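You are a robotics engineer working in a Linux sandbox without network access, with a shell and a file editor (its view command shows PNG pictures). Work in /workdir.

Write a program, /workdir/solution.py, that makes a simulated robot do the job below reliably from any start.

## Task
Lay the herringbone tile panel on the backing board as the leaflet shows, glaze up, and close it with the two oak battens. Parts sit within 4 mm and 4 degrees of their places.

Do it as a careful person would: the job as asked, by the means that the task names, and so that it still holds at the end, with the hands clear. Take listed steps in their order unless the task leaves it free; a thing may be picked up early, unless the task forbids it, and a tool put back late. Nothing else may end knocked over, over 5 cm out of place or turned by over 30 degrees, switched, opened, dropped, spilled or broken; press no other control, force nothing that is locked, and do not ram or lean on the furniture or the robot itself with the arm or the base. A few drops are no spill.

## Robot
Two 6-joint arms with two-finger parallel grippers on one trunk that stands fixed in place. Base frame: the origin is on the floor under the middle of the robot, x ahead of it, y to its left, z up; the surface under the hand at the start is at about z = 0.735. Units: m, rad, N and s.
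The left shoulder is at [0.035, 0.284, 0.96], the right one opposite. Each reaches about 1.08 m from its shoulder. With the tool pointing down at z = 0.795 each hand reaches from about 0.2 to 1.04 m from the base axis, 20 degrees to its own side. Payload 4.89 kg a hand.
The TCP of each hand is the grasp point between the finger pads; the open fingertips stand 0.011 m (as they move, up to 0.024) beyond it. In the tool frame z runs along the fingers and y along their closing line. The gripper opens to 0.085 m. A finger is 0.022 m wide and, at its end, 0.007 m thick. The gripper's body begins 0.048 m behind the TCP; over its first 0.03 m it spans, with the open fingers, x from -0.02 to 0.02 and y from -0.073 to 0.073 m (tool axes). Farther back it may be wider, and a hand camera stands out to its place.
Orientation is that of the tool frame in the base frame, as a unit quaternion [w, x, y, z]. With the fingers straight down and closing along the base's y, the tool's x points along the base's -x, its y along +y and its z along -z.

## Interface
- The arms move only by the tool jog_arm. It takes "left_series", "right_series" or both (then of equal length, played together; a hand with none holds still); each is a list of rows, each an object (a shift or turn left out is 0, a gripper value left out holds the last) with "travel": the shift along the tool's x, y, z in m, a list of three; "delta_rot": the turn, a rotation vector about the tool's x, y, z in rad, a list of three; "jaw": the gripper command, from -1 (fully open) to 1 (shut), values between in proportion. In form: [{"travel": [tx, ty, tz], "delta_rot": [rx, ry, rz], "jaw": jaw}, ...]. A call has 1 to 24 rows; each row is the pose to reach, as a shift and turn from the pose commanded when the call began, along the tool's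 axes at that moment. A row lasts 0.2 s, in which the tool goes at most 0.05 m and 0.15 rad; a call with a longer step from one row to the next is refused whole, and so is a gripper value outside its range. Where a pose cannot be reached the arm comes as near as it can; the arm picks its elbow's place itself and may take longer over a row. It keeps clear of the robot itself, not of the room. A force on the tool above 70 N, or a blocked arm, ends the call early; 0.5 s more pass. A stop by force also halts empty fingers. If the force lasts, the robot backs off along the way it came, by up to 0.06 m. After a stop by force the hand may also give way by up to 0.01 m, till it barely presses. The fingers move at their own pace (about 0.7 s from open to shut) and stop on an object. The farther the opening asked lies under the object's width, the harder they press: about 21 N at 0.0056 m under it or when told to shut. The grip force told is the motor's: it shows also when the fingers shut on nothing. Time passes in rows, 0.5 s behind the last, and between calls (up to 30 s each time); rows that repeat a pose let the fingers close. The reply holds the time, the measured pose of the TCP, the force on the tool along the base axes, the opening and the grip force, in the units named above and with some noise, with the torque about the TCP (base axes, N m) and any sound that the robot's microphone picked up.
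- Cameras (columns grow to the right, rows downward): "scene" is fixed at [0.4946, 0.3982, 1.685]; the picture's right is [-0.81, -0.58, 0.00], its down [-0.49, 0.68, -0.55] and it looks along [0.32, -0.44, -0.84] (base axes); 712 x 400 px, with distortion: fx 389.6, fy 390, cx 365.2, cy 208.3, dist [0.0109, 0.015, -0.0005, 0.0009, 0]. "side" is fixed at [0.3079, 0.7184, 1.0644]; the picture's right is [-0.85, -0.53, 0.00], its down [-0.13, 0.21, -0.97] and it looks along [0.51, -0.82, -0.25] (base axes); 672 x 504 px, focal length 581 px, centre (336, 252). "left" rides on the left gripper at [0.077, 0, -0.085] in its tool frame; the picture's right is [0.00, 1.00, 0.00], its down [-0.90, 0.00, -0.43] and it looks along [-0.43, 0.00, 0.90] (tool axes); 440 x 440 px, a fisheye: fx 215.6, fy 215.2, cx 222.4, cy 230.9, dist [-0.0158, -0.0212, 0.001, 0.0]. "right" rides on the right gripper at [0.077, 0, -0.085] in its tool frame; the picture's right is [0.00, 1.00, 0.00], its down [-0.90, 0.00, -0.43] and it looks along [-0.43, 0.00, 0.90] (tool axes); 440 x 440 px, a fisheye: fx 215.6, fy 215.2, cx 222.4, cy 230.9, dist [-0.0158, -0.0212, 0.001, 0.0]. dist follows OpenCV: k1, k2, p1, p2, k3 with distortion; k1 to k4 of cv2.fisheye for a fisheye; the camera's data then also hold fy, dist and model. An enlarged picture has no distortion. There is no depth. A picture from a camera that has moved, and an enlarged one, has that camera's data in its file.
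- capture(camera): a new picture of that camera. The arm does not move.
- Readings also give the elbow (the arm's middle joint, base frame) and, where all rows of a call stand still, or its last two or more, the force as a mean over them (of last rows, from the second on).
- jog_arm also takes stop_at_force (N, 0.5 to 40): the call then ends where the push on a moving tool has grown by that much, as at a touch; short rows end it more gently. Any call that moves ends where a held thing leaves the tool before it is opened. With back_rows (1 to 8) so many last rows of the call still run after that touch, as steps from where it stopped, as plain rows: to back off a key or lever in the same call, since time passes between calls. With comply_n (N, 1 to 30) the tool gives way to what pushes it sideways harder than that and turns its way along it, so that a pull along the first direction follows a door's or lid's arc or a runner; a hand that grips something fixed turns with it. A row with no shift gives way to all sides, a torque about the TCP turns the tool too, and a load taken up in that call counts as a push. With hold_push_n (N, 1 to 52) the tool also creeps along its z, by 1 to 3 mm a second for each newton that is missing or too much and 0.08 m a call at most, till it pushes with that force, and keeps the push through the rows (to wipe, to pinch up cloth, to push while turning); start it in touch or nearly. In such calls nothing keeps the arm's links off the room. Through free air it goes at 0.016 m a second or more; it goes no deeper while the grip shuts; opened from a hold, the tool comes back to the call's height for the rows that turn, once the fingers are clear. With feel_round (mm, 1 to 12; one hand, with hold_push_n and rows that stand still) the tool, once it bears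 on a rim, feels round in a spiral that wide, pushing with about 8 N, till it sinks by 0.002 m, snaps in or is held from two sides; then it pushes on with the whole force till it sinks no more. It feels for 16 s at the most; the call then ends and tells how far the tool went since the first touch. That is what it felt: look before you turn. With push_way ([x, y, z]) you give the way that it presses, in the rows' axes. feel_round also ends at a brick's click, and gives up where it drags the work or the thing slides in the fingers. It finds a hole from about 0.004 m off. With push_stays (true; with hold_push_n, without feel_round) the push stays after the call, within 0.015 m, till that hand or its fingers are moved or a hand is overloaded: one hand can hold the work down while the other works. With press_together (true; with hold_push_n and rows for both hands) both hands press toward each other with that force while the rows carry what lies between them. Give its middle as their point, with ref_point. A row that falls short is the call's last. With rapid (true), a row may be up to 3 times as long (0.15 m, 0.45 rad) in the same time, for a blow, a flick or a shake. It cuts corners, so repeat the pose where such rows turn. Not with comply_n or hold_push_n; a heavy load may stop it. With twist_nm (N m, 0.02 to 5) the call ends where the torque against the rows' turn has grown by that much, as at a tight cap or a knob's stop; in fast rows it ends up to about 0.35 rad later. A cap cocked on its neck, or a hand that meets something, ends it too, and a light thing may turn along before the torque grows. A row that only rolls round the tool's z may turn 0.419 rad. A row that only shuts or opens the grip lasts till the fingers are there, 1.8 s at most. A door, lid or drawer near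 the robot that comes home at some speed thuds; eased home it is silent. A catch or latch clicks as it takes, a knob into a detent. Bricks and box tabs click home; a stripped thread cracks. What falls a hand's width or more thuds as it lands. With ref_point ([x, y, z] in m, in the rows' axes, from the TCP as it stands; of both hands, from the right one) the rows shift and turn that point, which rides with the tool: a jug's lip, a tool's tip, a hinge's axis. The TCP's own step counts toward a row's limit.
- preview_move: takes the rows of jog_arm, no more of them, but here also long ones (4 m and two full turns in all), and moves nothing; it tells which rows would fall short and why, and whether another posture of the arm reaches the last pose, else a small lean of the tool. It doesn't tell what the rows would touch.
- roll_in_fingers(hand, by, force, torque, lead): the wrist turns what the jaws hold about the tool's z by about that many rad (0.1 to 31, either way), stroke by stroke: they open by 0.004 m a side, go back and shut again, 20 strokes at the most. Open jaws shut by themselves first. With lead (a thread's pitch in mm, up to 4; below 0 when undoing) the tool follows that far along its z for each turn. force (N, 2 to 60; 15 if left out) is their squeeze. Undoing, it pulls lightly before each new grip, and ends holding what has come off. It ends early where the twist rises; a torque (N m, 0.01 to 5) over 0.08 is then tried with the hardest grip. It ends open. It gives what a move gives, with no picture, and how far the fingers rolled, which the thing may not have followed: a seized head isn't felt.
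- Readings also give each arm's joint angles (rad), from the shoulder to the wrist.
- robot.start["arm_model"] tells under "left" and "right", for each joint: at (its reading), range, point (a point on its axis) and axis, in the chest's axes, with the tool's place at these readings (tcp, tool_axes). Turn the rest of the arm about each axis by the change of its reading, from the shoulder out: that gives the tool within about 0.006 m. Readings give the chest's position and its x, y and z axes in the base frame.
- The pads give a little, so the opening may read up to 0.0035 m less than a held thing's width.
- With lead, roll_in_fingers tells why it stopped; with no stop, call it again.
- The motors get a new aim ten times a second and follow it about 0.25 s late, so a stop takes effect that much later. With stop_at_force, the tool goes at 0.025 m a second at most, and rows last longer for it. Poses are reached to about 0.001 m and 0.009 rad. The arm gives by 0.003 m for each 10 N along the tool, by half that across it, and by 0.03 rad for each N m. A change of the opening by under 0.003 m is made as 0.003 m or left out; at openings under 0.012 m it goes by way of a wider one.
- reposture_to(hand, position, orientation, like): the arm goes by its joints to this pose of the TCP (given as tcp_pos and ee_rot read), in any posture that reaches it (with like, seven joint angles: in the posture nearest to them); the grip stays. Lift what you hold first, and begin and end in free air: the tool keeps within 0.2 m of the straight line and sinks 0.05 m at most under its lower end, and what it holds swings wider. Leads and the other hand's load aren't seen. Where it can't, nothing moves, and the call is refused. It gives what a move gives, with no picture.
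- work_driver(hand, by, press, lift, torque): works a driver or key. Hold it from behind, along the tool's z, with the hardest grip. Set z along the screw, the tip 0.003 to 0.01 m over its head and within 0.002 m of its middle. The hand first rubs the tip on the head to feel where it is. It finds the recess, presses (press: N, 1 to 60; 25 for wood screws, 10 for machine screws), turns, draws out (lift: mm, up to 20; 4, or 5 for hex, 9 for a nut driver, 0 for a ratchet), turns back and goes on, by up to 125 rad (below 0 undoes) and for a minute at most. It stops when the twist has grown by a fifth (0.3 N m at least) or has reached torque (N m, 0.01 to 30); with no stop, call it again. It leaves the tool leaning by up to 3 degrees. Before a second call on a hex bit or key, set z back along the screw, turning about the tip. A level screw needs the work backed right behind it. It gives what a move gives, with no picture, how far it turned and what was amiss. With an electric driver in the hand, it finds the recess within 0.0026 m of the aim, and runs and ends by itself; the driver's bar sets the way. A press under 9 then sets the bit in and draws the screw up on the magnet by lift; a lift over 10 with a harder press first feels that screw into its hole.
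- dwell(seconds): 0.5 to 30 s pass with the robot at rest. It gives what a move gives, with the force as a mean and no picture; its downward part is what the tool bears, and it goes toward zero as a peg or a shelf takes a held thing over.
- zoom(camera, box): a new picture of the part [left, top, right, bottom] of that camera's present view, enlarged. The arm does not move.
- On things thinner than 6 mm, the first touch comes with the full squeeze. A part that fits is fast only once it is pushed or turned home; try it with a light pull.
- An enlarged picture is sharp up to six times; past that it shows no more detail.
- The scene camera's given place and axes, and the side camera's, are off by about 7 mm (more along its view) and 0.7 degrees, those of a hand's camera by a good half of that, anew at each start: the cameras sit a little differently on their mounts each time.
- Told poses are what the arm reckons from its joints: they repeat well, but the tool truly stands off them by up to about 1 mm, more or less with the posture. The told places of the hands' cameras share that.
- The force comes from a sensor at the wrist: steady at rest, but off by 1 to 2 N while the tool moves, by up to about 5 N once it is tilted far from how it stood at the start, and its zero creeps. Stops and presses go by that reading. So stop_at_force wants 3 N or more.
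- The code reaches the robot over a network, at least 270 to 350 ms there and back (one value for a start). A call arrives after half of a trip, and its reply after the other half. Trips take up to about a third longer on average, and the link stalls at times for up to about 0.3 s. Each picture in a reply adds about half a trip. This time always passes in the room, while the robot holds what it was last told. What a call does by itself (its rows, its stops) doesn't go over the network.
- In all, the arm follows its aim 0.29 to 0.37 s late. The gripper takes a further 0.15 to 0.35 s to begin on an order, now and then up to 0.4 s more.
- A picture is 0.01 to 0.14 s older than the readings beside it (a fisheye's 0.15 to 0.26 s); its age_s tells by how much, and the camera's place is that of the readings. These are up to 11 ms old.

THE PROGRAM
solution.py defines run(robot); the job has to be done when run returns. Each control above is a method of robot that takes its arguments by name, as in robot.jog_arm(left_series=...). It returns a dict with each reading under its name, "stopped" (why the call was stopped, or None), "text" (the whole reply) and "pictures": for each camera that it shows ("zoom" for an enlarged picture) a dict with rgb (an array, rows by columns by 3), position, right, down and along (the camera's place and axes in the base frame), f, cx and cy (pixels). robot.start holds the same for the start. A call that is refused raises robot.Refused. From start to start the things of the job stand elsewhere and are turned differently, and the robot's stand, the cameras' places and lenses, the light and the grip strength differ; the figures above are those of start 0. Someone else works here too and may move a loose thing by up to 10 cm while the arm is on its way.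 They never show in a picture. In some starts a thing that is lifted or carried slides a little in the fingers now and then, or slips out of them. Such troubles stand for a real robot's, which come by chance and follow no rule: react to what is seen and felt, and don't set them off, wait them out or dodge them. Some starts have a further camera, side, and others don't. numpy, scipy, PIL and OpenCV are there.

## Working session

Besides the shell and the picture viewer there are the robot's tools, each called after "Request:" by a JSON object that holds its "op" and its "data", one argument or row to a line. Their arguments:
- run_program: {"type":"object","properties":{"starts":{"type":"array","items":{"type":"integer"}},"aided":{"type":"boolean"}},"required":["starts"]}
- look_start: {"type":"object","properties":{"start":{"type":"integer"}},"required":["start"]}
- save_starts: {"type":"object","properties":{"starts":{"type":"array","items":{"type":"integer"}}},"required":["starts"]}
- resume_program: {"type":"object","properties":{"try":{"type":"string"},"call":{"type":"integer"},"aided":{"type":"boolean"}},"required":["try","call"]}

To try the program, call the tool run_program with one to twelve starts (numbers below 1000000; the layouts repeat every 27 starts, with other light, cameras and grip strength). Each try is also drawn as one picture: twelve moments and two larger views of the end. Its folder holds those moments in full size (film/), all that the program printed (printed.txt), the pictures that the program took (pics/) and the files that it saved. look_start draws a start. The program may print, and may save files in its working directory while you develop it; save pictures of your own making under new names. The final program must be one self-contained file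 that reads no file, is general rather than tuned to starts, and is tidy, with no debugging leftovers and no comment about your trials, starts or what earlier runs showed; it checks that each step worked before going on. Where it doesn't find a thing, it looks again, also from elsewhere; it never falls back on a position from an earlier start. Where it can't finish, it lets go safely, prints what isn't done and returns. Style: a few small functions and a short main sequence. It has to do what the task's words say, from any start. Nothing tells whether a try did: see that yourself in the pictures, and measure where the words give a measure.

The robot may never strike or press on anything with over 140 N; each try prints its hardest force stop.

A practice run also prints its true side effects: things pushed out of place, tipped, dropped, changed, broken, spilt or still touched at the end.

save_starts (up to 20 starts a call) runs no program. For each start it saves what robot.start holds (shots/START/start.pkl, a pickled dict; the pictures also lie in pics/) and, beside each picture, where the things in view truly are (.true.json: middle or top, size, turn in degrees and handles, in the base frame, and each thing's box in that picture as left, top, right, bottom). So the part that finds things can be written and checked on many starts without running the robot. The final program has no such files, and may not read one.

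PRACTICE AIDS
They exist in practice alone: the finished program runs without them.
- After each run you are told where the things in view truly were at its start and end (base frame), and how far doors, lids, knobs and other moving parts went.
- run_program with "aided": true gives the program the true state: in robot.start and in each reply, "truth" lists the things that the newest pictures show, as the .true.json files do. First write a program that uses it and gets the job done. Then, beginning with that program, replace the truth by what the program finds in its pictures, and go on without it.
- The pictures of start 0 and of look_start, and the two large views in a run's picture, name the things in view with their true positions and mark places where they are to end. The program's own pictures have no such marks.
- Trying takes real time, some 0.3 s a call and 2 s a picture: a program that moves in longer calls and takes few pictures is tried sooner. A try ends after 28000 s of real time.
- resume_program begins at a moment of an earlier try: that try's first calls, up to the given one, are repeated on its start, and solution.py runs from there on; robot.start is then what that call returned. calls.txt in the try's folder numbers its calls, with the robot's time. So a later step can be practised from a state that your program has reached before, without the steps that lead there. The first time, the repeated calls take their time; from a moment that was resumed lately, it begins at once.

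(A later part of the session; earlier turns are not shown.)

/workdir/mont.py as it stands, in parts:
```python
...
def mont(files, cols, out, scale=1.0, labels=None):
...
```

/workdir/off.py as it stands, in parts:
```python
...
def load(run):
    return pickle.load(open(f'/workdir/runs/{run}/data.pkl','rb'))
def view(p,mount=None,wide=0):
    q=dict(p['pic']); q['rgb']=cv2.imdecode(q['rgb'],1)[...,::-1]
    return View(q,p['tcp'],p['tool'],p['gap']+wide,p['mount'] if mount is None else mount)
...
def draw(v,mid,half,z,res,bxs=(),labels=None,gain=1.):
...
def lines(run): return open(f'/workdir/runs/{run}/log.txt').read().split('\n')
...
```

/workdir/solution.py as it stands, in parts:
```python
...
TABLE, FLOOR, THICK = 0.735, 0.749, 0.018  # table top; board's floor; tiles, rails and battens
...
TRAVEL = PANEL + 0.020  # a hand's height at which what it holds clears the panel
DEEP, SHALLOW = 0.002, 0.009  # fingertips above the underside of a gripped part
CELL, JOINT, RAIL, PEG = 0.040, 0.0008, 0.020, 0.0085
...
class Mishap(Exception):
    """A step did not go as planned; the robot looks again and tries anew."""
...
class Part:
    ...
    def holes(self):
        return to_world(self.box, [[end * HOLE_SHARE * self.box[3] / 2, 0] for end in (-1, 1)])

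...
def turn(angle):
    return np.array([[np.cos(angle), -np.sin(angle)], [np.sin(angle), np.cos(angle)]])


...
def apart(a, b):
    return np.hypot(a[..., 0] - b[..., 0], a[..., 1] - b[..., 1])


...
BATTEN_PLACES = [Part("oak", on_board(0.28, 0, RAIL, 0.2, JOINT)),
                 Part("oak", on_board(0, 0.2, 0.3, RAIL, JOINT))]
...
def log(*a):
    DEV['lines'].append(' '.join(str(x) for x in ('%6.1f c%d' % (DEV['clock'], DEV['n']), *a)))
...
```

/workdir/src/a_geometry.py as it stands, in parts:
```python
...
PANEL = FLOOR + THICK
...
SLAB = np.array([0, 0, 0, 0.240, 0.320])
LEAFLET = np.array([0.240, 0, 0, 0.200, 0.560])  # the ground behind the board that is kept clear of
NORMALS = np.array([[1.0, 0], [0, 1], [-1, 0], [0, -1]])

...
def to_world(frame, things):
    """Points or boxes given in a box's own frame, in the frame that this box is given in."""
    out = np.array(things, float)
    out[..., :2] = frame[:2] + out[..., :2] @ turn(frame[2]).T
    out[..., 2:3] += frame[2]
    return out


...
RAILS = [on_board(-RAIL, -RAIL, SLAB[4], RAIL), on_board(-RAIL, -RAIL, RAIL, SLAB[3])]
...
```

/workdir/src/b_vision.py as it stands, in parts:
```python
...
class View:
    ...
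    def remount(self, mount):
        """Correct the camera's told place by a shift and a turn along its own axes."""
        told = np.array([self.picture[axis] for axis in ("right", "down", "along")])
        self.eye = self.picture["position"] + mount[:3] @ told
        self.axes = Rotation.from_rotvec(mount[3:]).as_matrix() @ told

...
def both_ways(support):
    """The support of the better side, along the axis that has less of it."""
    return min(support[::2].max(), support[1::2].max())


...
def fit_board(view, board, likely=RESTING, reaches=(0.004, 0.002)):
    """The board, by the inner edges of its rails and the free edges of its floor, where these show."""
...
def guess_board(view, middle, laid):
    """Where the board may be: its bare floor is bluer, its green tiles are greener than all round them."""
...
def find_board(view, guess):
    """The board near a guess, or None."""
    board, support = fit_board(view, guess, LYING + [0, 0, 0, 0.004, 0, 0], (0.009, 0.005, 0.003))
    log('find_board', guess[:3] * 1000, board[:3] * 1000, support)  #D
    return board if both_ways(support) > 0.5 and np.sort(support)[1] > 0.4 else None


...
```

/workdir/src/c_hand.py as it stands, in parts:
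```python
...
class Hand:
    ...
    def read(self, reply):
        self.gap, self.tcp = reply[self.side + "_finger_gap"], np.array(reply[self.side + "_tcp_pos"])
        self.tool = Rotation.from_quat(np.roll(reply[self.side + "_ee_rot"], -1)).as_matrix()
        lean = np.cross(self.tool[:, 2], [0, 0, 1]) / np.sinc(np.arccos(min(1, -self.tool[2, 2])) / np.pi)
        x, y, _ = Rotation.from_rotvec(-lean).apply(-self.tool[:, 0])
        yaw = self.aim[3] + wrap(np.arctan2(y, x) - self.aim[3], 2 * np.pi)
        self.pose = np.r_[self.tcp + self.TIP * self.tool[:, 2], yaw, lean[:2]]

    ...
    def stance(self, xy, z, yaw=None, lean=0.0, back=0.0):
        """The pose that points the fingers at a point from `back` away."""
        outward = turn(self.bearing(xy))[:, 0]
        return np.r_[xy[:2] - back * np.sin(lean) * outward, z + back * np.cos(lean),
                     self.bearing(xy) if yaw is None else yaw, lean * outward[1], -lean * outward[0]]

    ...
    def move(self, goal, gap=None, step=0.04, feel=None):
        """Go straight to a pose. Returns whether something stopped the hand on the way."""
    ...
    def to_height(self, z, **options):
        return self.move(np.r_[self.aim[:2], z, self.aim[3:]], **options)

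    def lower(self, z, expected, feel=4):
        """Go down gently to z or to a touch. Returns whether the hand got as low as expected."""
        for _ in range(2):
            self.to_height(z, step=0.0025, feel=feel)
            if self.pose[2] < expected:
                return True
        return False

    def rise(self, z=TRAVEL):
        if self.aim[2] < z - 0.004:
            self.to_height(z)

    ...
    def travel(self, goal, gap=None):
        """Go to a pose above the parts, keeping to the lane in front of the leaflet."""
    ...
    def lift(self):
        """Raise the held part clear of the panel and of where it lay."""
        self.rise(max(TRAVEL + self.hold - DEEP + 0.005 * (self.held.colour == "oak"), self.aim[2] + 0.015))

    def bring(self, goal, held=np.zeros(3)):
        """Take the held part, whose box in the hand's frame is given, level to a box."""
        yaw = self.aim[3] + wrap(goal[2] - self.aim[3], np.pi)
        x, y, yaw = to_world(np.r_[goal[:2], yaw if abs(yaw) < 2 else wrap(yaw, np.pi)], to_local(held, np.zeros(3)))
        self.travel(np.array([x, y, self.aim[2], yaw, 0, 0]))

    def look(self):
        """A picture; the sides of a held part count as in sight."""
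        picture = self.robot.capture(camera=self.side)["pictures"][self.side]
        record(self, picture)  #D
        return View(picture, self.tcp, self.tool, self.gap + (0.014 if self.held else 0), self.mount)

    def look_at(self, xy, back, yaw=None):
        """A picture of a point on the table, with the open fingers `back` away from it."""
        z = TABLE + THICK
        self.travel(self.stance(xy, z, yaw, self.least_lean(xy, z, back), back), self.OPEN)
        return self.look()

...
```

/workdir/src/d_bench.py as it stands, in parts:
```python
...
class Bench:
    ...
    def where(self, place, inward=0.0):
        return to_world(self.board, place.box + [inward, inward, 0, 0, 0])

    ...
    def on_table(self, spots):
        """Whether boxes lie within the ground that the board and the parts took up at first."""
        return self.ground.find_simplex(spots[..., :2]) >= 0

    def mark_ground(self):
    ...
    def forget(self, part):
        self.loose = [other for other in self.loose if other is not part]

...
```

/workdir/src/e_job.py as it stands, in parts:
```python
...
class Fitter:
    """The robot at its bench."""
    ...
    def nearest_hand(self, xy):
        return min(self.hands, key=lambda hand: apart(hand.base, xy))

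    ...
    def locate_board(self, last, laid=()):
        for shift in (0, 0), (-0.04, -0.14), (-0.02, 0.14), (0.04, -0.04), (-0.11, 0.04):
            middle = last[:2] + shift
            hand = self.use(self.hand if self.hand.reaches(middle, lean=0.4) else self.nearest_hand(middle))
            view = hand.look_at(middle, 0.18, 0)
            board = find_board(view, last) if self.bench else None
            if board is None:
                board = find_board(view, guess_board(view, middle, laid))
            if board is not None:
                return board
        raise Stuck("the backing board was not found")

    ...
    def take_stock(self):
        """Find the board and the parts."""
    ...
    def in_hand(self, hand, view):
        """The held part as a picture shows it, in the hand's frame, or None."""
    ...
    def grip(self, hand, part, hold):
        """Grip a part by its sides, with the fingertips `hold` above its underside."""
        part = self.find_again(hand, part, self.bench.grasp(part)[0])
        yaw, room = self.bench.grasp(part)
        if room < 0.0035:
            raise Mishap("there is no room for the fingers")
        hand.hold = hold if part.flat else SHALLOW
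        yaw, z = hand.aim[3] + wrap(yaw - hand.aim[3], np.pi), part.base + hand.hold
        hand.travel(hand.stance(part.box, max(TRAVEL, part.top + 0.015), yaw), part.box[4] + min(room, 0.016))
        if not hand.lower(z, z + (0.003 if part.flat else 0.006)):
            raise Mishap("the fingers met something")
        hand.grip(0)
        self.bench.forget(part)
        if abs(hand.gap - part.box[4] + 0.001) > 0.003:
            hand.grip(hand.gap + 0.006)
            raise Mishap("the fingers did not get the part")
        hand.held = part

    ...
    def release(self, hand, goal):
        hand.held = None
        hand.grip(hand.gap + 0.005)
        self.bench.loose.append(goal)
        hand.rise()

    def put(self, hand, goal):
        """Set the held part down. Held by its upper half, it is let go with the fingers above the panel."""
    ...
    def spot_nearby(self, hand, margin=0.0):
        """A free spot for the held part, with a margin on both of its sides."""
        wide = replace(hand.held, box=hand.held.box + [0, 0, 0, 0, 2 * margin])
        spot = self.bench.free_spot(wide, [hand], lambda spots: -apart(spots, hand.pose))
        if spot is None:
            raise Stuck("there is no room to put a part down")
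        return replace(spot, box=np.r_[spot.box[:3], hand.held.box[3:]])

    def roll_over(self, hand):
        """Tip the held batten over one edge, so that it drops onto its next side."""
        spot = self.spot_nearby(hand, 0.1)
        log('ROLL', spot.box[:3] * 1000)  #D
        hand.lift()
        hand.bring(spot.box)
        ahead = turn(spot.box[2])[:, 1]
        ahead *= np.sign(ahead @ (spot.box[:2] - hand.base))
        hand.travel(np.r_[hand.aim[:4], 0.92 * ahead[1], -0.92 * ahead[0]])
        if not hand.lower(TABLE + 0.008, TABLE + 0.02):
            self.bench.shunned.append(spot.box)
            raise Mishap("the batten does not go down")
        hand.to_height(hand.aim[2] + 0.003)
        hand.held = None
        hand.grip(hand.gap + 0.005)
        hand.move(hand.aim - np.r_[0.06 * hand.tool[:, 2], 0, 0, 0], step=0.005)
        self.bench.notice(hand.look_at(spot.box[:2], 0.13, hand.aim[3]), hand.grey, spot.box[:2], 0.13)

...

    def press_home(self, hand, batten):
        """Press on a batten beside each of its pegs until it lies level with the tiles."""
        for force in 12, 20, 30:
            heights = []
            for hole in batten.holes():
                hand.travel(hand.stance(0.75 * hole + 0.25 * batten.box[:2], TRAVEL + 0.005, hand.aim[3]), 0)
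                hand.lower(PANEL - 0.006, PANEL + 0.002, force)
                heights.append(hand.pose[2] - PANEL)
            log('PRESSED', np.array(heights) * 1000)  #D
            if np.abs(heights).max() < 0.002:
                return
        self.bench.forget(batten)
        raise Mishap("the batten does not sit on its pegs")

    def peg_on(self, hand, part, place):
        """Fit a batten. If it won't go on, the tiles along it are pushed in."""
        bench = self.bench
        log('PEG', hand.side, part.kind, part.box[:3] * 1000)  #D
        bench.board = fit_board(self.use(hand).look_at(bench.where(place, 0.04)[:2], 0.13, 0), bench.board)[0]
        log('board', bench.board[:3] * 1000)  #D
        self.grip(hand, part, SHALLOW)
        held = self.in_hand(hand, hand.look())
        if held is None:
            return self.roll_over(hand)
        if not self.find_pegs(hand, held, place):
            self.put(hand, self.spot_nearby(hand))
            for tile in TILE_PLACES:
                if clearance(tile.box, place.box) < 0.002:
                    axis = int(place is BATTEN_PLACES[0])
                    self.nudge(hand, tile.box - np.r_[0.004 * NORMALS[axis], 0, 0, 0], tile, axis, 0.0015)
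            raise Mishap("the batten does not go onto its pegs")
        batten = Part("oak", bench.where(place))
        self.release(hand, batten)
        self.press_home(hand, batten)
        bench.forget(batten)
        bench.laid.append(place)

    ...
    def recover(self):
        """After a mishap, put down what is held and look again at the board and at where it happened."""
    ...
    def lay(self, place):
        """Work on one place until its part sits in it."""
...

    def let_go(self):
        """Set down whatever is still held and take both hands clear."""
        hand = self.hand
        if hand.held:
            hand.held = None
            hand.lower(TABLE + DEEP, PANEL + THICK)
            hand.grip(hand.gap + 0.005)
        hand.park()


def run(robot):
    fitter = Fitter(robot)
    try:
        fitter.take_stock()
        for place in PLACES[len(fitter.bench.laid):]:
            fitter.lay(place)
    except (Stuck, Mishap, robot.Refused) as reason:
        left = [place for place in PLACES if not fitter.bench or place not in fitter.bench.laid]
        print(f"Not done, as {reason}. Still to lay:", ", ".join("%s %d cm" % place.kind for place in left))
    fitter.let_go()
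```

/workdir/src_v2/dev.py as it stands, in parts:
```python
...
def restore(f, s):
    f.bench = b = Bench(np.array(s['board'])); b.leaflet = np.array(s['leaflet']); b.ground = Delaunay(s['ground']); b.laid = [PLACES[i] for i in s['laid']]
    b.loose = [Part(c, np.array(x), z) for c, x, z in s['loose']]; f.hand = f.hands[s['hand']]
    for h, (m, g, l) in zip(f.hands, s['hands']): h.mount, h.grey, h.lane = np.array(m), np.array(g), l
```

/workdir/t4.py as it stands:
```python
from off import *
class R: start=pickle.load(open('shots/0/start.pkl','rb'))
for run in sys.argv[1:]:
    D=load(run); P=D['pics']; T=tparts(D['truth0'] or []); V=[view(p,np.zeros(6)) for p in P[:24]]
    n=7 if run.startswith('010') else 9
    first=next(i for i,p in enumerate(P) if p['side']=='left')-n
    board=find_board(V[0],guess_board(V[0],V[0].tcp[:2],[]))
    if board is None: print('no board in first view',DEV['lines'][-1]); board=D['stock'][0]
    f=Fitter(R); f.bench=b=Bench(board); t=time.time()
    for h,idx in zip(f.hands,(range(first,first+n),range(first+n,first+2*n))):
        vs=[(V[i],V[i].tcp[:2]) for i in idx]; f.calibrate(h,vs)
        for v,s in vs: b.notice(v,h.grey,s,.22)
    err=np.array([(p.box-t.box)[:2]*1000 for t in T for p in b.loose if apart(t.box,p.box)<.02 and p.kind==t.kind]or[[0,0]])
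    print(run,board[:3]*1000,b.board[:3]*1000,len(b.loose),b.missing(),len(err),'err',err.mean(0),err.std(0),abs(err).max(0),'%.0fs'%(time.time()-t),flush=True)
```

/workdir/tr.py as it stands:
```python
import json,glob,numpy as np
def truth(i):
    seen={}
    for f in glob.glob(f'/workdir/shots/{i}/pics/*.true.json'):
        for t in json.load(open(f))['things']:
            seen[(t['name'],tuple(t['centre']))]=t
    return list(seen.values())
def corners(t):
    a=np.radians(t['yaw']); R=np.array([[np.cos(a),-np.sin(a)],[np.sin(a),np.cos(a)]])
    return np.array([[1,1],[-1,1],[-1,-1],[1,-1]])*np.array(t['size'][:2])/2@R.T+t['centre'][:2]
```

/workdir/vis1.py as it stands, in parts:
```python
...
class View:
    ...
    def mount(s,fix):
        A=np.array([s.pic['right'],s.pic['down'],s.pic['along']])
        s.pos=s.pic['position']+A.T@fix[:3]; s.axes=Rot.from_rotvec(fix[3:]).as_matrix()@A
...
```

```bash
cd /workdir; cp -r src src_v3; (python t4.py 014_start100 014_start101 014_start102 014_start103 > /tmp/a.txt &) ; sleep 2
python - <<'E'
import re
s=open('src/b_vision.py').read()
s=s.replace('''        self.eye = self.picture["position"] + mount[:3] @ told
''','''        self.eye = self.tcp + self.tool @ CAMERA + mount[:3] @ told
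''')
open('src/b_vision.py','w').write(s)
s=open('src/a_geometry.py').read()
s=s.replace('''NORMALS = ''','''CAMERA = np.array([0.077, 0, -0.085])  # a hand's camera in its tool frame
NORMALS = ''',1)
open('src/a_geometry.py','w').write(s)
E
python t4.py 014_start100 014_start101 014_start102 014_start103; sleep 5; cat /tmp/a.txt
```

```text
014_start100 [848.6 -48.8   6.6] [849.6 -45.3   0.9] 19 Counter() 16 err [ 0.2 -0.6] [0.4 0.6] [1.3 1.4] 51s
014_start101 [844.8 -47.   -1.1] [849.3 -45.   -1.5] 19 Counter() 16 err [0.5 0.4] [0.4 0.4] [1.2 1.4] 49s
014_start102 [ 850.8 -143.5    0.8] [ 849.8 -145.4   -2.5] 19 Counter() 16 err [ 0.6 -0.4] [0.5 0.6] [1.5 1.2] 50s
014_start103 [851.3 -91.3  -0.1] [849.3 -94.5  -1.3] 19 Counter() 16 err [-0.6  0. ] [0.4 0.4] [1.7 0.9] 51s
014_start100 [848.3 -48.6   6.8] [849.5 -45.2   1.6] 19 Counter() 16 err [-0.3 -0.6] [0.5 0.7] [1.2 2.2] 51s
014_start101 [843.6 -47.6  -1.1] [850.3 -45.   -0.5] 19 Counter() 16 err [-0.1  0. ] [1.2 0.5] [1.6 1.2] 49s
014_start102 [ 850.7 -144.7    0.8] [ 850.4 -145.3   -2.7] 19 Counter() 16 err [ 0.6 -1. ] [0.4 0.7] [1.1 2.3] 49s
014_start103 [852.7 -91.9  -0.1] [848.9 -94.   -0.3] 19 Counter() 16 err [0.  0.1] [0.8 0.6] [1.4 1.3] 51s
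```

```bash
cd /workdir; sed -n 35,47p runs/015*/log.txt | cut -c1-200; sed -n 632,680p runs/015*/log.txt | cut -c1-200; cat t18.py; python - <<'E'
from off import *
P=load('015_start102')['pics']
B=np.r_[.85,-.145,0,SLAB[3:]]
mont([draw(view(P[i]),[.84,-.145],.22,PANEL,.0008,[to_world(B,r) for r in RAILS]) for i in (100,103,107)],3,'v/a.png')
E
```

```text
2506.3 c28 hole [] edges [ 0.1  0.3 -3.5] -5.922413987581088
2506.3 c28 held [ 0.1  0.3 -3.5] rise -5.9 pitch -0.005 [0.6 0.  0.6]
2506.3 c28 ROLL [669.1 145.7   0. ]
2508.3 c29    mv r [ 667.2 -128.9  798.5] err [ 0.1  0.1 -0.5 -0.4 -0.6  4. ] yaw -1.55 lean 0.00 gap None 0.0179 f [0.7, 0.0, -0.4] q3 1.60 
2511.8 c30    mv r [667.9 146.2 798.8] err [-1.2  0.5 -0.2  2.   0.  -0. ] yaw 0.00 lean 0.00 gap None 0.0179 f [0.9, -0.1, -0.3] q3 0.95 
2514.2 c31    mv r [668.3 145.3 798.4] err [-0.1 -0.7 -0.4  3.3 -6.1 -0. ] yaw 0.00 lean 0.92 gap None 0.0179 f [-1.7, 1.1, 0.5] q3 1.49 
2519.8 c32    mv r [668.2 146.  747.8] err [-0.1  0.5  4.8 -0.9 -0.7  3.1] yaw 0.00 lean 0.92 gap None 0.0179 f [-1.3, 1.4, 1.8] q3 1.47 touch
2521.1 c33    mv r [668.  146.  750.4] err [-0.2 -0.  -0.4  2.2 -0.   1. ] yaw 0.00 lean 0.92 gap None 0.0179 f [-1.7, 0.7, 0.2] q3 1.47 
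2522.6 c34    mv r [668.  146.  750.7] err [-0.2 -0.  -0.1  2.2 -0.   1. ] yaw 0.00 lean 0.92 gap 0.0229 0.0228 f [-1.9, 0.6, 0.8] q3 1.47 
2526.2 c35    mv r [668.3  97.9 787.6] err [-0.1 -0.5  0.2  2.2 -0.   1. ] yaw 0.00 lean 0.92 gap None 0.0228 f [-1.3, 1.4, 0.8] q3 1.58 
2528.7 c36    mv r [669.2 144.8 882.7] err [ 0.1 -0.8 -0.3  3.8  6.  -2. ] yaw 0.00 lean 0.00 gap 0.085 0.0851 f [0.6, 0.1, 0.4] q3 0.86 
2528.7 c37    pic 12
2528.7 c37 FALLEN ('oak', 30) [668.3 154.3   4.5] 0.7350 [0. 0.]
3497.8 c456    mv r [740.5 -75.9 806. ] err [-0.2 -0.1 -1.   0.  -5.7 -0. ] yaw 1.57 lean 0.01 gap None 0.0 f [1.0, 1.4, 0.5] q3 1.26 
3501.2 c457    mv r [ 850.7 -144.3  932.5] err [-0.7  0.5 -0.5  4.  -4.   2. ] yaw 0.00 lean 0.00 gap 0.085 0.0851 f [0.3, 1.2, 0.0] q3 0.71 
3501.2 c458    pic 103
3501.2 c458 find_board [ 851.4 -144.8    4.3] [ 847.9 -150.     9.1] [0.3 0.8 0.5 0.9]
3501.2 c458 find_board [ 855.4 -144.8    0. ] [ 844.7 -139.     9.8] [0.  0.9 0.7 0.8]
3505.3 c459    mv r [741.2 -75.3 902.7] err [ 0.5  0.4 -0.3  1.9 -4.9 -5.3] yaw 0.47 lean 0.00 gap 0.085 0.0851 f [0.1, 1.3, 1.3] q3 1.16 
3505.3 c460    pic 104
3505.3 c460 FALLEN ('oak', 30) [ 737.3 -149.8 1588.5] 0.7686 [-73.3 160.6]
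3505.3 c460 CARRY right ('oak', 30) [ 737.3 -149.8 1588.5] -> [ 679.1 -154.3 1570.8] 0.735
3513.6 c461    mv r [ 737.5 -149.5  896. ] err [ 0.1  0.3 -0.6  2.1  4.2  1.5] yaw -1.55 lean 0.00 gap 0.085 0.0851 f [0.5, 1.6, 0.6] q3 1.31 
3513.6 c462    pic 105
3513.6 c462 FALLEN ('oak', 30) [ 740.5 -157.8 1584.7] 0.7577 [-70.1 135.7]
3513.6 c462 found ('oak', 30) [ 3.2 -8. ] 0.11
3519.4 c463    mv r [ 740.4 -157.8  791. ] err [-0.1 -0.   0.3 -1.2 -1.4 -4.2] yaw -1.56 lean 0.00 gap 0.0352 0.0357 f [0.6, 0.8, 0.6] q3 1.41 
3522.4 c464    mv r [ 740.5 -158.   766.7] err [ 0.  -0.2  0.  -0.5 -0.6 -1.7] yaw -1.56 lean 0.00 gap None 0.0357 f [1.0, 0.8, 1.0] q3 1.42 
3524.2 c465    mv r [ 740.7 -158.   767.2] err [ 0.2 -0.2  0.5 -0.5 -0.6 -1.7] yaw -1.56 lean 0.00 gap 0 0.0189 f [1.4, 1.2, 2.3] q3 1.42 
3525.3 c466    mv r [ 739.5 -157.5  788.6] err [ -0.9   0.3 -10.4   8.    5.    9.7] yaw -1.56 lean 0.00 gap None 0.0191 f [6.3, 3.4, -18.1] q3 1.40 
3526.8 c467    mv r [ 678.8 -155.1  795.2] err [-0.3 -0.8 -3.8 -2.8  0.  14.1] yaw -1.57 lean 0.00 gap None 0.0191 f [5.7, 0.7, -17.3] q3 1.59 
3528.1 c468    mv r [ 679.2 -154.9  796.9] err [ 0.1 -0.6 -2.1 -7.1 -1.4  4.2] yaw -1.57 lean 0.00 gap None 0.0191 f [7.6, 0.9, -19.0] q3 1.60 
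3529.3 c469    mv r [ 679.2 -154.8  798.6] err [ 0.1 -0.4 -0.4 -7.1 -2.8  5.7] yaw -1.57 lean 0.00 gap None 0.0191 f [6.2, 0.4, -18.6] q3 1.59 
3531.4 c470    mv r [ 677.8 -154.7  792. ] err [-1.4 -0.1 49.  -1.4 -2.6 -2. ] yaw -1.58 lean 0.00 gap None 0.0191 f [-2.2, -0.5, -15.1] q3 1.61 touch
3533.0 c471    mv r [ 677.4 -154.8  789.1] err [-0.3 -0.1 46.1 -2.8  1.4  1.4] yaw -1.58 lean 0.00 gap None 0.0191 f [-3.0, -0.6, -14.9] q3 1.61 touch
3534.2 c472    mv r [ 679.9 -154.8  803.1] err [ 2.4 -0.  -1.   0.   2.8 -5.7] yaw -1.58 lean 0.00 gap None 0.0191 f [5.0, 0.1, -18.6] q3 1.60 
3535.4 c473    mv r [ 680.4 -154.6  803.9] err [ 1.3 -0.3 -0.2 -8.5 -4.3 -4.2] yaw -1.57 lean 0.00 gap None 0.0191 f [-0.5, -2.7, -16.7] q3 1.59 
3536.9 c474    mv r [ 678.9 -154.7  800.1] err [-1.  -0.2 54.7 -0.6 -0.3  5.4] yaw -1.58 lean 0.00 gap None 0.0191 f [-1.1, -1.6, -15.2] q3 1.59 touch
3538.3 c475    mv r [ 678.5 -154.5  798.8] err [-0.5  0.2 55.8  0.   2.8  2.8] yaw -1.58 lean 0.00 gap None 0.0191 f [-2.7, -1.3, -15.0] q3 1.60 touch
3539.5 c476    mv r [ 681.4 -154.5  812.7] err [ 2.9 -0.  -1.1  0.   2.8 -5.7] yaw -1.58 lean 0.01 gap None 0.0191 f [5.7, -2.2, -18.9] q3 1.58 
3540.7 c477    mv r [ 681.1 -155.1  813.5] err [ 2.  -0.8 -0.3 -0.   0.  -8.5] yaw -1.57 lean 0.00 gap None 0.0196 f [2.3, -2.9, -17.8] q3 1.59 
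3541.9 c478    mv r [ 679.5 -154.9  813.8] err [ 0.4 -0.6 -0.  -0.  -4.2 -1.4] yaw -1.57 lean 0.00 gap None 0.0196 f [1.8, -4.8, -16.8] q3 1.59 
3543.3 c479    mv r [ 677.6 -156.6  812.4] err [-1.8 -2.  57.2 -5.7 -3.1  0.9] yaw -1.57 lean 0.00 gap None 0.0191 f [-3.6, -6.2, -15.0] q3 1.60 touch
3544.5 c480    mv r [ 677.5 -156.   818.9] err [-0.1  0.7 66.  -8.5  2.8 -2.8] yaw -1.58 lean 0.01 gap None 0.0191 f [-1.1, 2.0, -0.2] q3 1.59 touch
3544.5 c480 MISHAP the part does not go down
3545.9 c481    mv r [ 677.3 -156.6  828. ] err [-0.2 -0.6 -5.9  2.8  0.  -0. ] yaw -1.58 lean 0.00 gap None 0.0191 f [0.9, 1.1, 0.3] q3 1.59 
3547.3 c482    mv r [ 628.7 -154.4  828.1] err [-0.4 -0.  -5.8  5.7  1.4  1.4] yaw -1.57 lean 0.00 gap None 0.0191 f [1.0, 0.9, -0.3] q3 1.73 
3548.5 c483    mv r [ 629.  -154.6  831.4] err [-0.1 -0.2 -2.5  5.7  1.4  4.2] yaw -1.57 lean 0.00 gap None 0.0191 f [0.6, 1.1, -0.5] q3 1.73 
3549.7 c484    mv r [ 628.9 -154.7  833.2] err [-0.2 -0.4 -0.7 -2.8 -1.4 -4.2] yaw -1.57 lean 0.00 gap None 0.0191 f [0.7, 0.6, -0.2] q3 1.73 
3555.5 c485    mv r [ 629.2 -154.4  775.7] err [  0.3   0.2   0.9  -1.1 -10.5  -3.1] yaw -1.57 lean 0.00 gap None 0.0189 f [0.1, 1.7, 2.8] q3 1.76 
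3559.1 c486    mv r [ 629.1 -154.6  747.7] err [ 0.2 -0.   4.7 -1.1 -7.6 -3.1] yaw -1.57 lean 0.00 gap None 0.0189 f [0.4, 1.0, 2.6] q3 1.77 touch
3560.7 c487    mv r [ 629.  -154.7  747.7] err [-0.1 -0.1  0.   0.   0.   0. ] yaw -1.57 lean 0.01 gap 0.0239 0.0237 f [0.3, 0.7, 1.2] q3 1.78 
3561.9 c488    mv r [ 629.  -155.4  787.1] err [-0.2 -0.8  0.1  0.   2.8  2.8] yaw -1.57 lean 0.01 gap None 0.0237 f [0.5, 1.4, 0.1] q3 1.76 
3563.1 c489    mv r [ 629.3 -155.5  806.9] err [ 0.1 -0.9 -0.1  0.   5.7  2.8] yaw -1.57 lean 0.01 gap None 0.0237 f [0.4, 1.2, 1.1] q3 1.75 
3566.6 c490    mv r [ 844.5 -140.3  932.9] err [-0.2 -1.3 -0.1 -0.   0.   4. ] yaw 0.00 lean 0.00 gap 0.085 0.0851 f [0.6, 1.4, 1.2] q3 0.74 
3566.6 c491    pic 106
3566.6 c491 find_board [ 844.7 -139.     9.8] [ 847.6 -140.3  -65.5] [0.  0.7 0.8 0.8]
3569.3 c492    mv r [ 678.2 -155.9  903. ] err [ 0.7  0.   0.   0.5  7.1 -4.7] yaw 0.40 lean 0.00 gap 0.085 0.0851 f [-0.1, 1.1, 1.2] q3 1.51 
3569.3 c493    pic 107
3569.3 c493 PEG right ('oak', 30) [  628.9  -153.5 -1572.1]
3572.4 c494    mv r [ 779.3 -105.5  881.5] err [-0.5  0.4 -1.5  0.   2.   6. ] yaw 0.00 lean 0.00 gap 0.085 0.0851 f [1.0, 1.5, 0.7] q3 1.08 
3572.4 c495    pic 108
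# board search late in the job, and the rolled batten
from off import *
import time
def bench_at(D,k):
    class F: pass
    f=F(); f.hands=[F(),F()]; restore(f,D['snaps'][k]); return f.bench
for run in '014_start101','014_start102','014_start103':
    D=load(run); L=lines(run); k=0; last=None
    for l in L:
        if '   pic' in l: n=int(l.split()[-1])
        if ' PLACE' in l: k=int(l.split()[3])
        if 'find_board' in l and (k!=last or k>14):
            last=k; p=D['pics'][n]; v=view(p); b=bench_at(D,k); t=time.time()
            mid=p['tcp'][:2]
            g=guess_board(v,mid,b.laid); r=find_board(v,g); 
            print(run[-3:],k,n,DEV['lines'][-1][20:],r is not None,'| tracked',find_board(v,b.board) is not None,'%.1f'%(time.time()-t))
D=load('014_start102')
for n in (251,252,253,254,255,256,257,265,266,267,274):
    b=bench_at(D,18); b.loose=[]; p=D['pics'][n]; t=time.time()
    r=b.notice(view(p),p['grey'],p['tcp'][:2],.22)
    print(n,[(q.kind,(q.box[:3]*1000).round().tolist(),round(q.base,4)) for q in r],'%.1f'%(time.time()-t))
```

View /workdir/v/a.png

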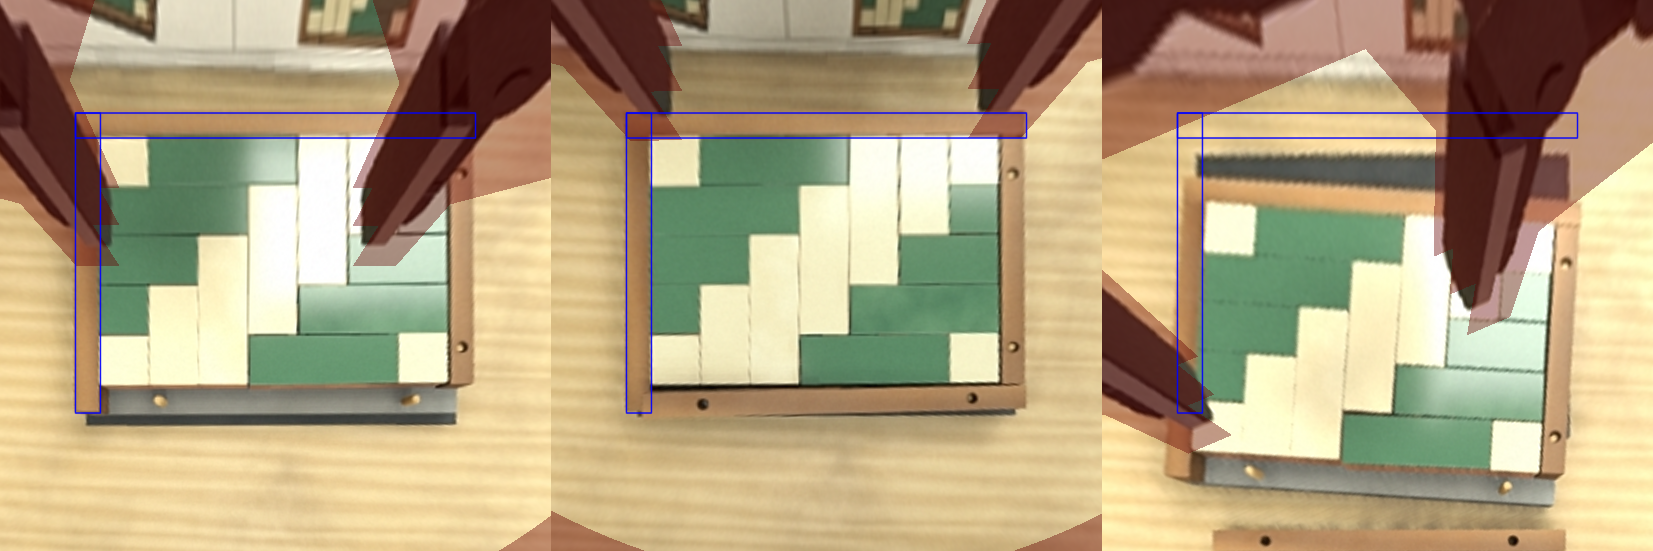

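```bash
cd /workdir; cat > t22.py <<'E'
from off import *
def bench_at(D,k):
    class F: pass
    f=F(); f.hands=[F(),F()]; restore(f,D['snaps'][k]); return f.bench
Y={'100':-.045,'101':-.045,'102':-.145,'103':-.095}
for run in '014_start100','014_start101','014_start102','014_start103','015_start102':
    D=load(run); L=lines(run); k=0; last=None; B=np.r_[.85,Y[run[-3:]],0,SLAB[3:]]; cnt=0
    for l in L:
        if '   pic' in l: n=int(l.split()[-1])
        if ' PLACE' in l: k=int(l.split()[3]); cnt=0
        if 'find_board' in l and n!=last and cnt<3:
            last=n; cnt+=1; p=D['pics'][n]; v=view(p)
            b,s=fit_board(v,B)
            print(run[-8:],k,n,(b-B)[:3]*1000,s,l[l.index('find_board'):][-42:])
E
python t22.py
```

```text
start100 0 0 [-0.9 -1.7  7.1] [0.  0.  0.9 0.8]   6.8] [0.9 0.9 0.9 0.8] 0.225756568185082
start100 1 29 [-0.3  0.  -1. ] [0.7 0.8 0.9 0.8] 1.2] [0.7 0.9 0.9 0.8] 0.18448473614443234
start101 0 0 [ 1.4  2.8 -2.3] [0.7 0.9 0.1 0. ] 0.1] [0.1 0.9 0.9 0.3] 0.15722005670155148
start101 0 1 [ 2.9 -0.  -0.6] [0.8 0.  0.1 0.1] 0.1] [0.  0.8 0.9 0. ] 0.15313398984499127
start101 0 2 [ 1.  -2.1 -0.8] [0.7 0.9 0.1 0. ] 1.6] [0.4 0.9 1.  0.6] 0.16520107867336087
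start101 0 22 [-0.4  1.6  0.5] [0.7 0.9 0.9 0.7] 0.2] [0.8 0.9 0.9 0.7] 0.21043272047250902
start101 0 25 [-0.3  1.   0.7] [0.7 0.9 0.9 0.7] 1. ] [0.6 0.9 0.9 0.7] 0.20844308659434319
start101 9 81 [0.  0.9 1.1] [0.8 0.9 0.9 0.3] 1.4] [0.8 0.9 1.  0.7] 0.14180468395352366
start101 9 90 [-0.2  1.2  0.9] [0.8 0.9 0.9 0.1] 8.5] [0.1 0.1 0.1 0.3] 0.14176106628211343
start101 9 91 [-0.1  0.   0.2] [0.5 0.1 1.  1. ] -0.1] [0.7 0.8 1.  1. ] 0.1393042523947852
start102 0 0 [0.9 1.4 0.5] [0.8 0.9 0.9 0.9] 0.9] [0.8 0.9 0.9 0.9] 0.20705656751303228
start102 8 71 [0.7 0.6 0.5] [0.7 0.9 0.9 0.8]  1.1] [0.7 0.8 0.9 0.7] 0.1532512474451622
start102 8 80 [0.7 0.6 1.7] [0.7 0.9 0.9 0.8] 1.9] [0.7 0.9 0.9 0.8] 0.15275665114400233
start102 8 89 [0.6 0.4 0.4] [0.7 0.9 0.9 0.8] 7.2] [0.1 0.1 0.1 0.1] 0.15431761394194313
start102 9 112 [1.7 0.8 1.2] [0.3 0.9 0.9 0.9]  0.7] [0.5 0.9 0.9 0.8] 0.1488610766107564
start102 9 116 [0.7 0.7 2.3] [0.7 0.9 0.9 0.8] 1.8] [0.6 0.9 0.9 0.8] 0.14510522437655748
start102 9 125 [0.5 1.2 1.7] [0.7 0.8 0.9 0.8] 5.1] [0.1 0.1 0.1 0.2] 0.14580305022585494
start102 17 207 [1.4 1.2 3.3] [0.7 0.9 0.9 0.8] 1.4] [0.2 0.1 0.1 0. ] 0.09205693123673182
start102 17 208 [0.5 0.3 4.7] [0.5 0.9 1.  1. ] 4.8] [0.7 0.9 1.  1. ] 0.10441633700109967
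start102 17 216 [1.6 1.3 4. ] [0.7 0.9 0.9 0.9] 3.7] [0.7 0.8 0.9 0.9] 0.09203962321006921
start102 18 238 [1.6 1.  3.5] [0.7 0.8 0.9 0.2] 9.7] [0.2 0.1 0.  0.1] 0.10656122735562051
start102 18 239 [ 1.3 -0.1  3.2] [0.2 0.8 1.  1. ] 2. ] [0.5 1.  1.  0.9] 0.09683638956392311
start102 18 247 [1.5 0.9 1. ] [0.7 0.9 0.9 0.1] 0.1] [0.1 0.1 0.1 0.1] 0.09912580574251359
start103 0 0 [1.4 2.7 2.1] [0.5 0.9 0.9 0. ] 0.1] [0.7 0.9 0.9 0.8] 0.22577687879074873
start103 6 46 [-1.   0.5  5.9] [0.8 0.9 0.9 0.7] 6.4] [0.6 0.8 0.9 0.7] 0.19062592868677306
start103 9 79 [-1.2  0.6 -0.2] [0.6 0.9 0.9 0.8] 0.3] [0.6 0.9 0.9 0.8] 0.14058897429042394
start103 9 88 [-0.8  0.7  0.5] [0.5 0.9 0.9 0.8] 0.1] [0.5 0.9 0.9 0.8] 0.14129683148318123
start103 9 97 [-1.1  0.5  0.8] [0.7 0.9 0.9 0.8] 0.7] [0.6 0.9 0.9 0.8] 0.14131834068987356
start103 15 162 [ 0.2  0.7 -0.2] [0.8 0.8 1.  0.8] 96.6] [0.1 0.1 0.1 0.1] 0.1099957986778454
start103 15 163 [-0.2  0.2  0.4] [0.6 0.7 0.9 0.9] 7.4] [0.1 0.1 0.1 0.1] 0.09421432577073574
start103 15 164 [0.3 1.4 0.2] [0.8 0.9 0.9 0.3] 1.8] [0.  0.  0.5 0.3] 0.10082242073876793
start102 18 103 [1.7 0.8 0.3] [0.4 0.8 0.1 0.1] ] [ 847.9 -150.     9.1] [0.3 0.8 0.5 0.9]
start102 18 106 [0. 0. 0.] [0.  0.1 0.1 0.2] ] [ 847.6 -140.3  -65.5] [0.  0.7 0.8 0.8]
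start102 18 111 [0. 0. 0.] [0.  0.2 0.1 0.3] ] [ 846.8 -140.2  -63.1] [0.1 0.8 0.8 0.7]
```

```bash
cd /workdir
python - <<'E'
def sub(f,a,b):
    s=open(f).read(); assert s.count(a)==1,(f,a,s.count(a)); open(f,'w').write(s.replace(a,b))
sub('src/b_vision.py','''    return board if both_ways(support) > 0.5 and np.sort(support)[1] > 0.4 else None
''','''    return board if support[:2].min() > 0.35 and support.mean() > 0.6 else None
''')
sub('src/e_job.py','''            board = find_board(view, last) if self.bench else None
            if board is None:
                board = find_board(view, guess_board(view, middle, laid))
            if board is not None:
                return board
''','''            if self.bench:
                board, support = fit_board(view, last)
                log('same_board', board[:3] * 1000, support)  #D
                if support[:2].min() > 0.35 or both_ways(support) > 0.6:
                    return board
            board = find_board(view, guess_board(view, middle, laid))
            if board is not None:
                return board
''')
sub('src/c_hand.py','''        """Raise the held part clear of the panel and of where it lay."""
        self.rise(max(TRAVEL + self.hold - DEEP + 0.005 * (self.held.colour == "oak"), self.aim[2] + 0.015))
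''','''        """Raise the held part clear of the panel and of where it lay, unless it is caught."""
        start, clear = self.aim, TRAVEL + self.hold - DEEP + 0.005 * (self.held.colour == "oak")
        if self.to_height(max(clear, start[2] + 0.015), step=0.005, feel=10):
            self.move(start, step=0.005, feel=20)
            self.let_go()
            raise Mishap("the part is caught")

    def let_go(self):
        self.held = None
        self.grip(self.gap + 0.005)
''')
sub('src/e_job.py','''        hand.held = None
        hand.grip(hand.gap + 0.005)
        self.bench.loose.append(goal)
''','''        hand.let_go()
        self.bench.loose.append(goal)
''')
sub('src/e_job.py','''            hand.grip(hand.gap + 0.006)
            raise''','''            hand.let_go()
            raise''')
sub('src/e_job.py','''        hand.travel(np.r_[hand.aim[:4], 0.92 * ahead[1], -0.92 * ahead[0]])
''','''        hand.travel(np.r_[hand.aim[:4], 0.95 * ahead[1], -0.95 * ahead[0]])
''')
sub('src/e_job.py','''        hand.to_height(hand.aim[2] + 0.003)
        hand.held = None
        hand.grip(hand.gap + 0.005)
''','''        hand.let_go()
''')
sub('src/e_job.py','''    def let_go(self):
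        """Set down whatever is still held and take both hands clear."""
        hand = self.hand
        if hand.held:
            hand.held = None
            hand.lower(TABLE + DEEP, PANEL + THICK)
            hand.grip(hand.gap + 0.005)
''','''    def stand_back(self):
        """Set down whatever is still held and take both hands clear."""
        hand = self.hand
        if hand.held:
            hand.held = None
            hand.lower(TABLE + DEEP, PANEL + THICK)
            hand.let_go()
''')
sub('src/e_job.py','''    fitter.let_go()''','''    fitter.stand_back()''')
s=open('src/e_job.py').read()
a=s.index('    def press_home'); b=s.index('    def peg_on')
s=s[:a]+'''    def sweep(self, hand, spot):
        """Move a batten's raised end to and fro between the open fingers, so that it drops onto its peg."""
        hand.travel(hand.stance(spot, TRAVEL + 0.008, hand.aim[3]), RAIL + 0.01)
        if hand.lower(PANEL + 0.003, PANEL + 0.005):
            middle, across = hand.aim, np.r_[turn(hand.aim[3])[:, 1], np.zeros(4)]
            for way in 1, -1, 1, 0:
                hand.move(middle + way * 0.0085 * across, step=0.001, feel=8)

    def press_home(self, hand, batten):
        """Press on a batten beside each of its pegs until it lies level with the tiles."""
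        spots = 0.75 * batten.holes() + 0.25 * batten.box[:2]
        for force in 4, 4, 12, 25:
            heights = []
            for spot in spots:
                hand.rise(TRAVEL + 0.005)
                hand.travel(hand.stance(spot, TRAVEL + 0.005, hand.aim[3]), 0)
                hand.lower(PANEL - 0.006, PANEL + 0.002, force)
                heights.append(hand.pose[2] - PANEL)
            log('PRESSED', np.array(heights) * 1000)  #D
            if np.abs(heights).max() < 0.002:
                return
            if max(heights) > 0.008:
                self.sweep(hand, spots[np.argmax(heights)])
        self.bench.forget(batten)
        raise Mishap("the batten does not sit on its pegs")

'''+s[b:]
open('src/e_job.py','w').write(s)
sub('src/d_bench.py','''        return self.ground.find_simplex(spots[..., :2]) >= 0
''','''        along = 0.3 * (spots[..., 3:4] - spots[..., 4:]) * np.stack([np.cos(spots[..., 2]), np.sin(spots[..., 2])], -1)
        return (self.ground.find_simplex(np.array([spots[..., :2] + along, spots[..., :2] - along])) >= 0).all(0)
''')
E
cat > src/peg_test.py <<'E'

def peg_test(robot):
    f = Fitter(robot); f.take_stock(); b = f.bench
    def part(place): return [p for p in b.loose if p.kind == place.kind][0]
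    def attempt(fn):
        try: fn()
        except Mishap as m: log('MISHAP', m); f.recover()
    place = BATTEN_PLACES[int(robot.start['right_tcp_pos'][0] * 1e4) % 2]
    def roll():
        p = part(place); h = f.nearest_hand(p.box); f.grip(h, p, SHALLOW); f.in_hand(h, h.look()); f.roll_over(h); h.look()
    try: attempt(roll)
    except Stuck as e: log('STUCK', e); f.put(f.hand, f.spot_nearby(f.hand))
    for k, place in enumerate(BATTEN_PLACES[::-1]):
        def find_pegs(hand, held, place):
            hand.lift(); goal = b.where(place); off = 0.003 * (1 - 2 * k)
            goal = np.r_[to_world(goal, [0, off / 2]), goal[2] + off / apart(*place.holes()), goal[3:]]
            hand.bring(goal, held.box)
            return hand.lower(PANEL + 0.001, PANEL + 0.004, 8) or Fitter.find_pegs(f, hand, held, place)
        f.find_pegs = find_pegs
        f.lay(place)
    f.hand.look_at(b.board[:2], .18, 0)
    f.stand_back()
real_run = peg_test
E
sh build.sh; cat src/peg_test.py >> solution.py; cat plan_test.py | head -60; cat plotlay.py | head -30
```

```text
from off import *
from tr import truth
import pickle
class R: start=pickle.load(open('shots/0/start.pkl','rb'))
class F(Fitter):
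    def use(s,h): s.hand=h; return h
    def carry(s,hand,part,goal,hold=DEEP):
        s.ev.append(hand.side[0].upper() if goal.base==FLOOR else 'h'); s.bench.loose.remove(part); s.bench.loose.append(goal); s.hand=hand
    def drag(s,hand,part): s.ev.append('d'); part.box=s.bench.drag_goal(hand,part)
    def make_room(s,w): s.ev.append('!'); Fitter.make_room(s,w)
    def slide_home(s,part,place):
        d=apart(part.box,s.bench.where(place)); s.ev.append('%d '%(d*100) if d>.025 else ' '); s.bench.loose.remove(part); s.bench.laid.append(place)
    def peg_on(s,hand,part,place): s.ev.append('P'+hand.side[0]); s.bench.loose.remove(part); s.bench.laid.append(place)
    def search(s,*a): pass
def layout(k,rng):
    T=tparts(truth(k)); ys=np.array([t.box[1] for t in T]); 
    best=max(np.arange(-.245,.06,.05),key=lambda y:clearance(np.r_[.85,y,0,.24,.32],[t.box for t in T]))
    b=Bench(np.r_[.85,best,0,.24,.32]); b.loose=T
    for c,L,W,xr,yr in (('oak',.3,.02,(.62,.71),(-.15,.15)),('oak',.2,.02,(.6,.71),(-.2,.2)),('green',.0392,.0392,(.75,1.05),(.2,.4))):
        for n in range(20000):
            box=np.r_[rng.uniform(*xr),best+rng.uniform(*yr),np.pi/2+rng.normal()*.08 if c=='oak' else rng.uniform(0,3),L,W]
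            if clearance(box,[t.box for t in b.loose]+[to_world(b.board,SLAB)])>.018-n*1e-6: break
        b.loose.append(Part(c,box,TABLE))
    b.mark_ground()
    return b
for k in range(27):
    f=F(R); f.bench=layout(k,np.random.default_rng(k+int(sys.argv[1]))); f.ev=[]; t=time.time()
    try:
        for p in TILE_PLACES+BATTEN_PLACES: f.lay(p)
    except Stuck as e: f.ev.append('STUCK '+str(e))
    print('%2d %5.2f %.0fs'%(k,f.bench.board[1],time.time()-t),''.join(f.ev),flush=True)
from tr import *
import cv2
from mont import mont
ims=[]
for i in range(27):
    im=np.full((240,400,3),255,np.uint8)
    f=lambda p:(int(200-(p[1]+.07)*360),int(235-(p[0]-.53)*360))
    for s in(1,-1):
        cv2.circle(im,f((.06,.42*s)),int(.905*360),(255,0,0) if s>0 else (0,0,255))
    for t in truth(i):
        cv2.fillPoly(im,[np.int32([f(c) for c in corners(t)])],(60,140,60) if 'green' in t['name'] else (80,190,230))
    cv2.rectangle(im,(0,0),(399,239),(0,0,0)); ims.append(im)
mont(ims,5,'v/a.png',1,list(range(27)))
```

```bash
cd /workdir; (python plan_test.py 0 > /tmp/plan.txt 2>&1 &); python -c "import solution"
```

```text
(no output)
```

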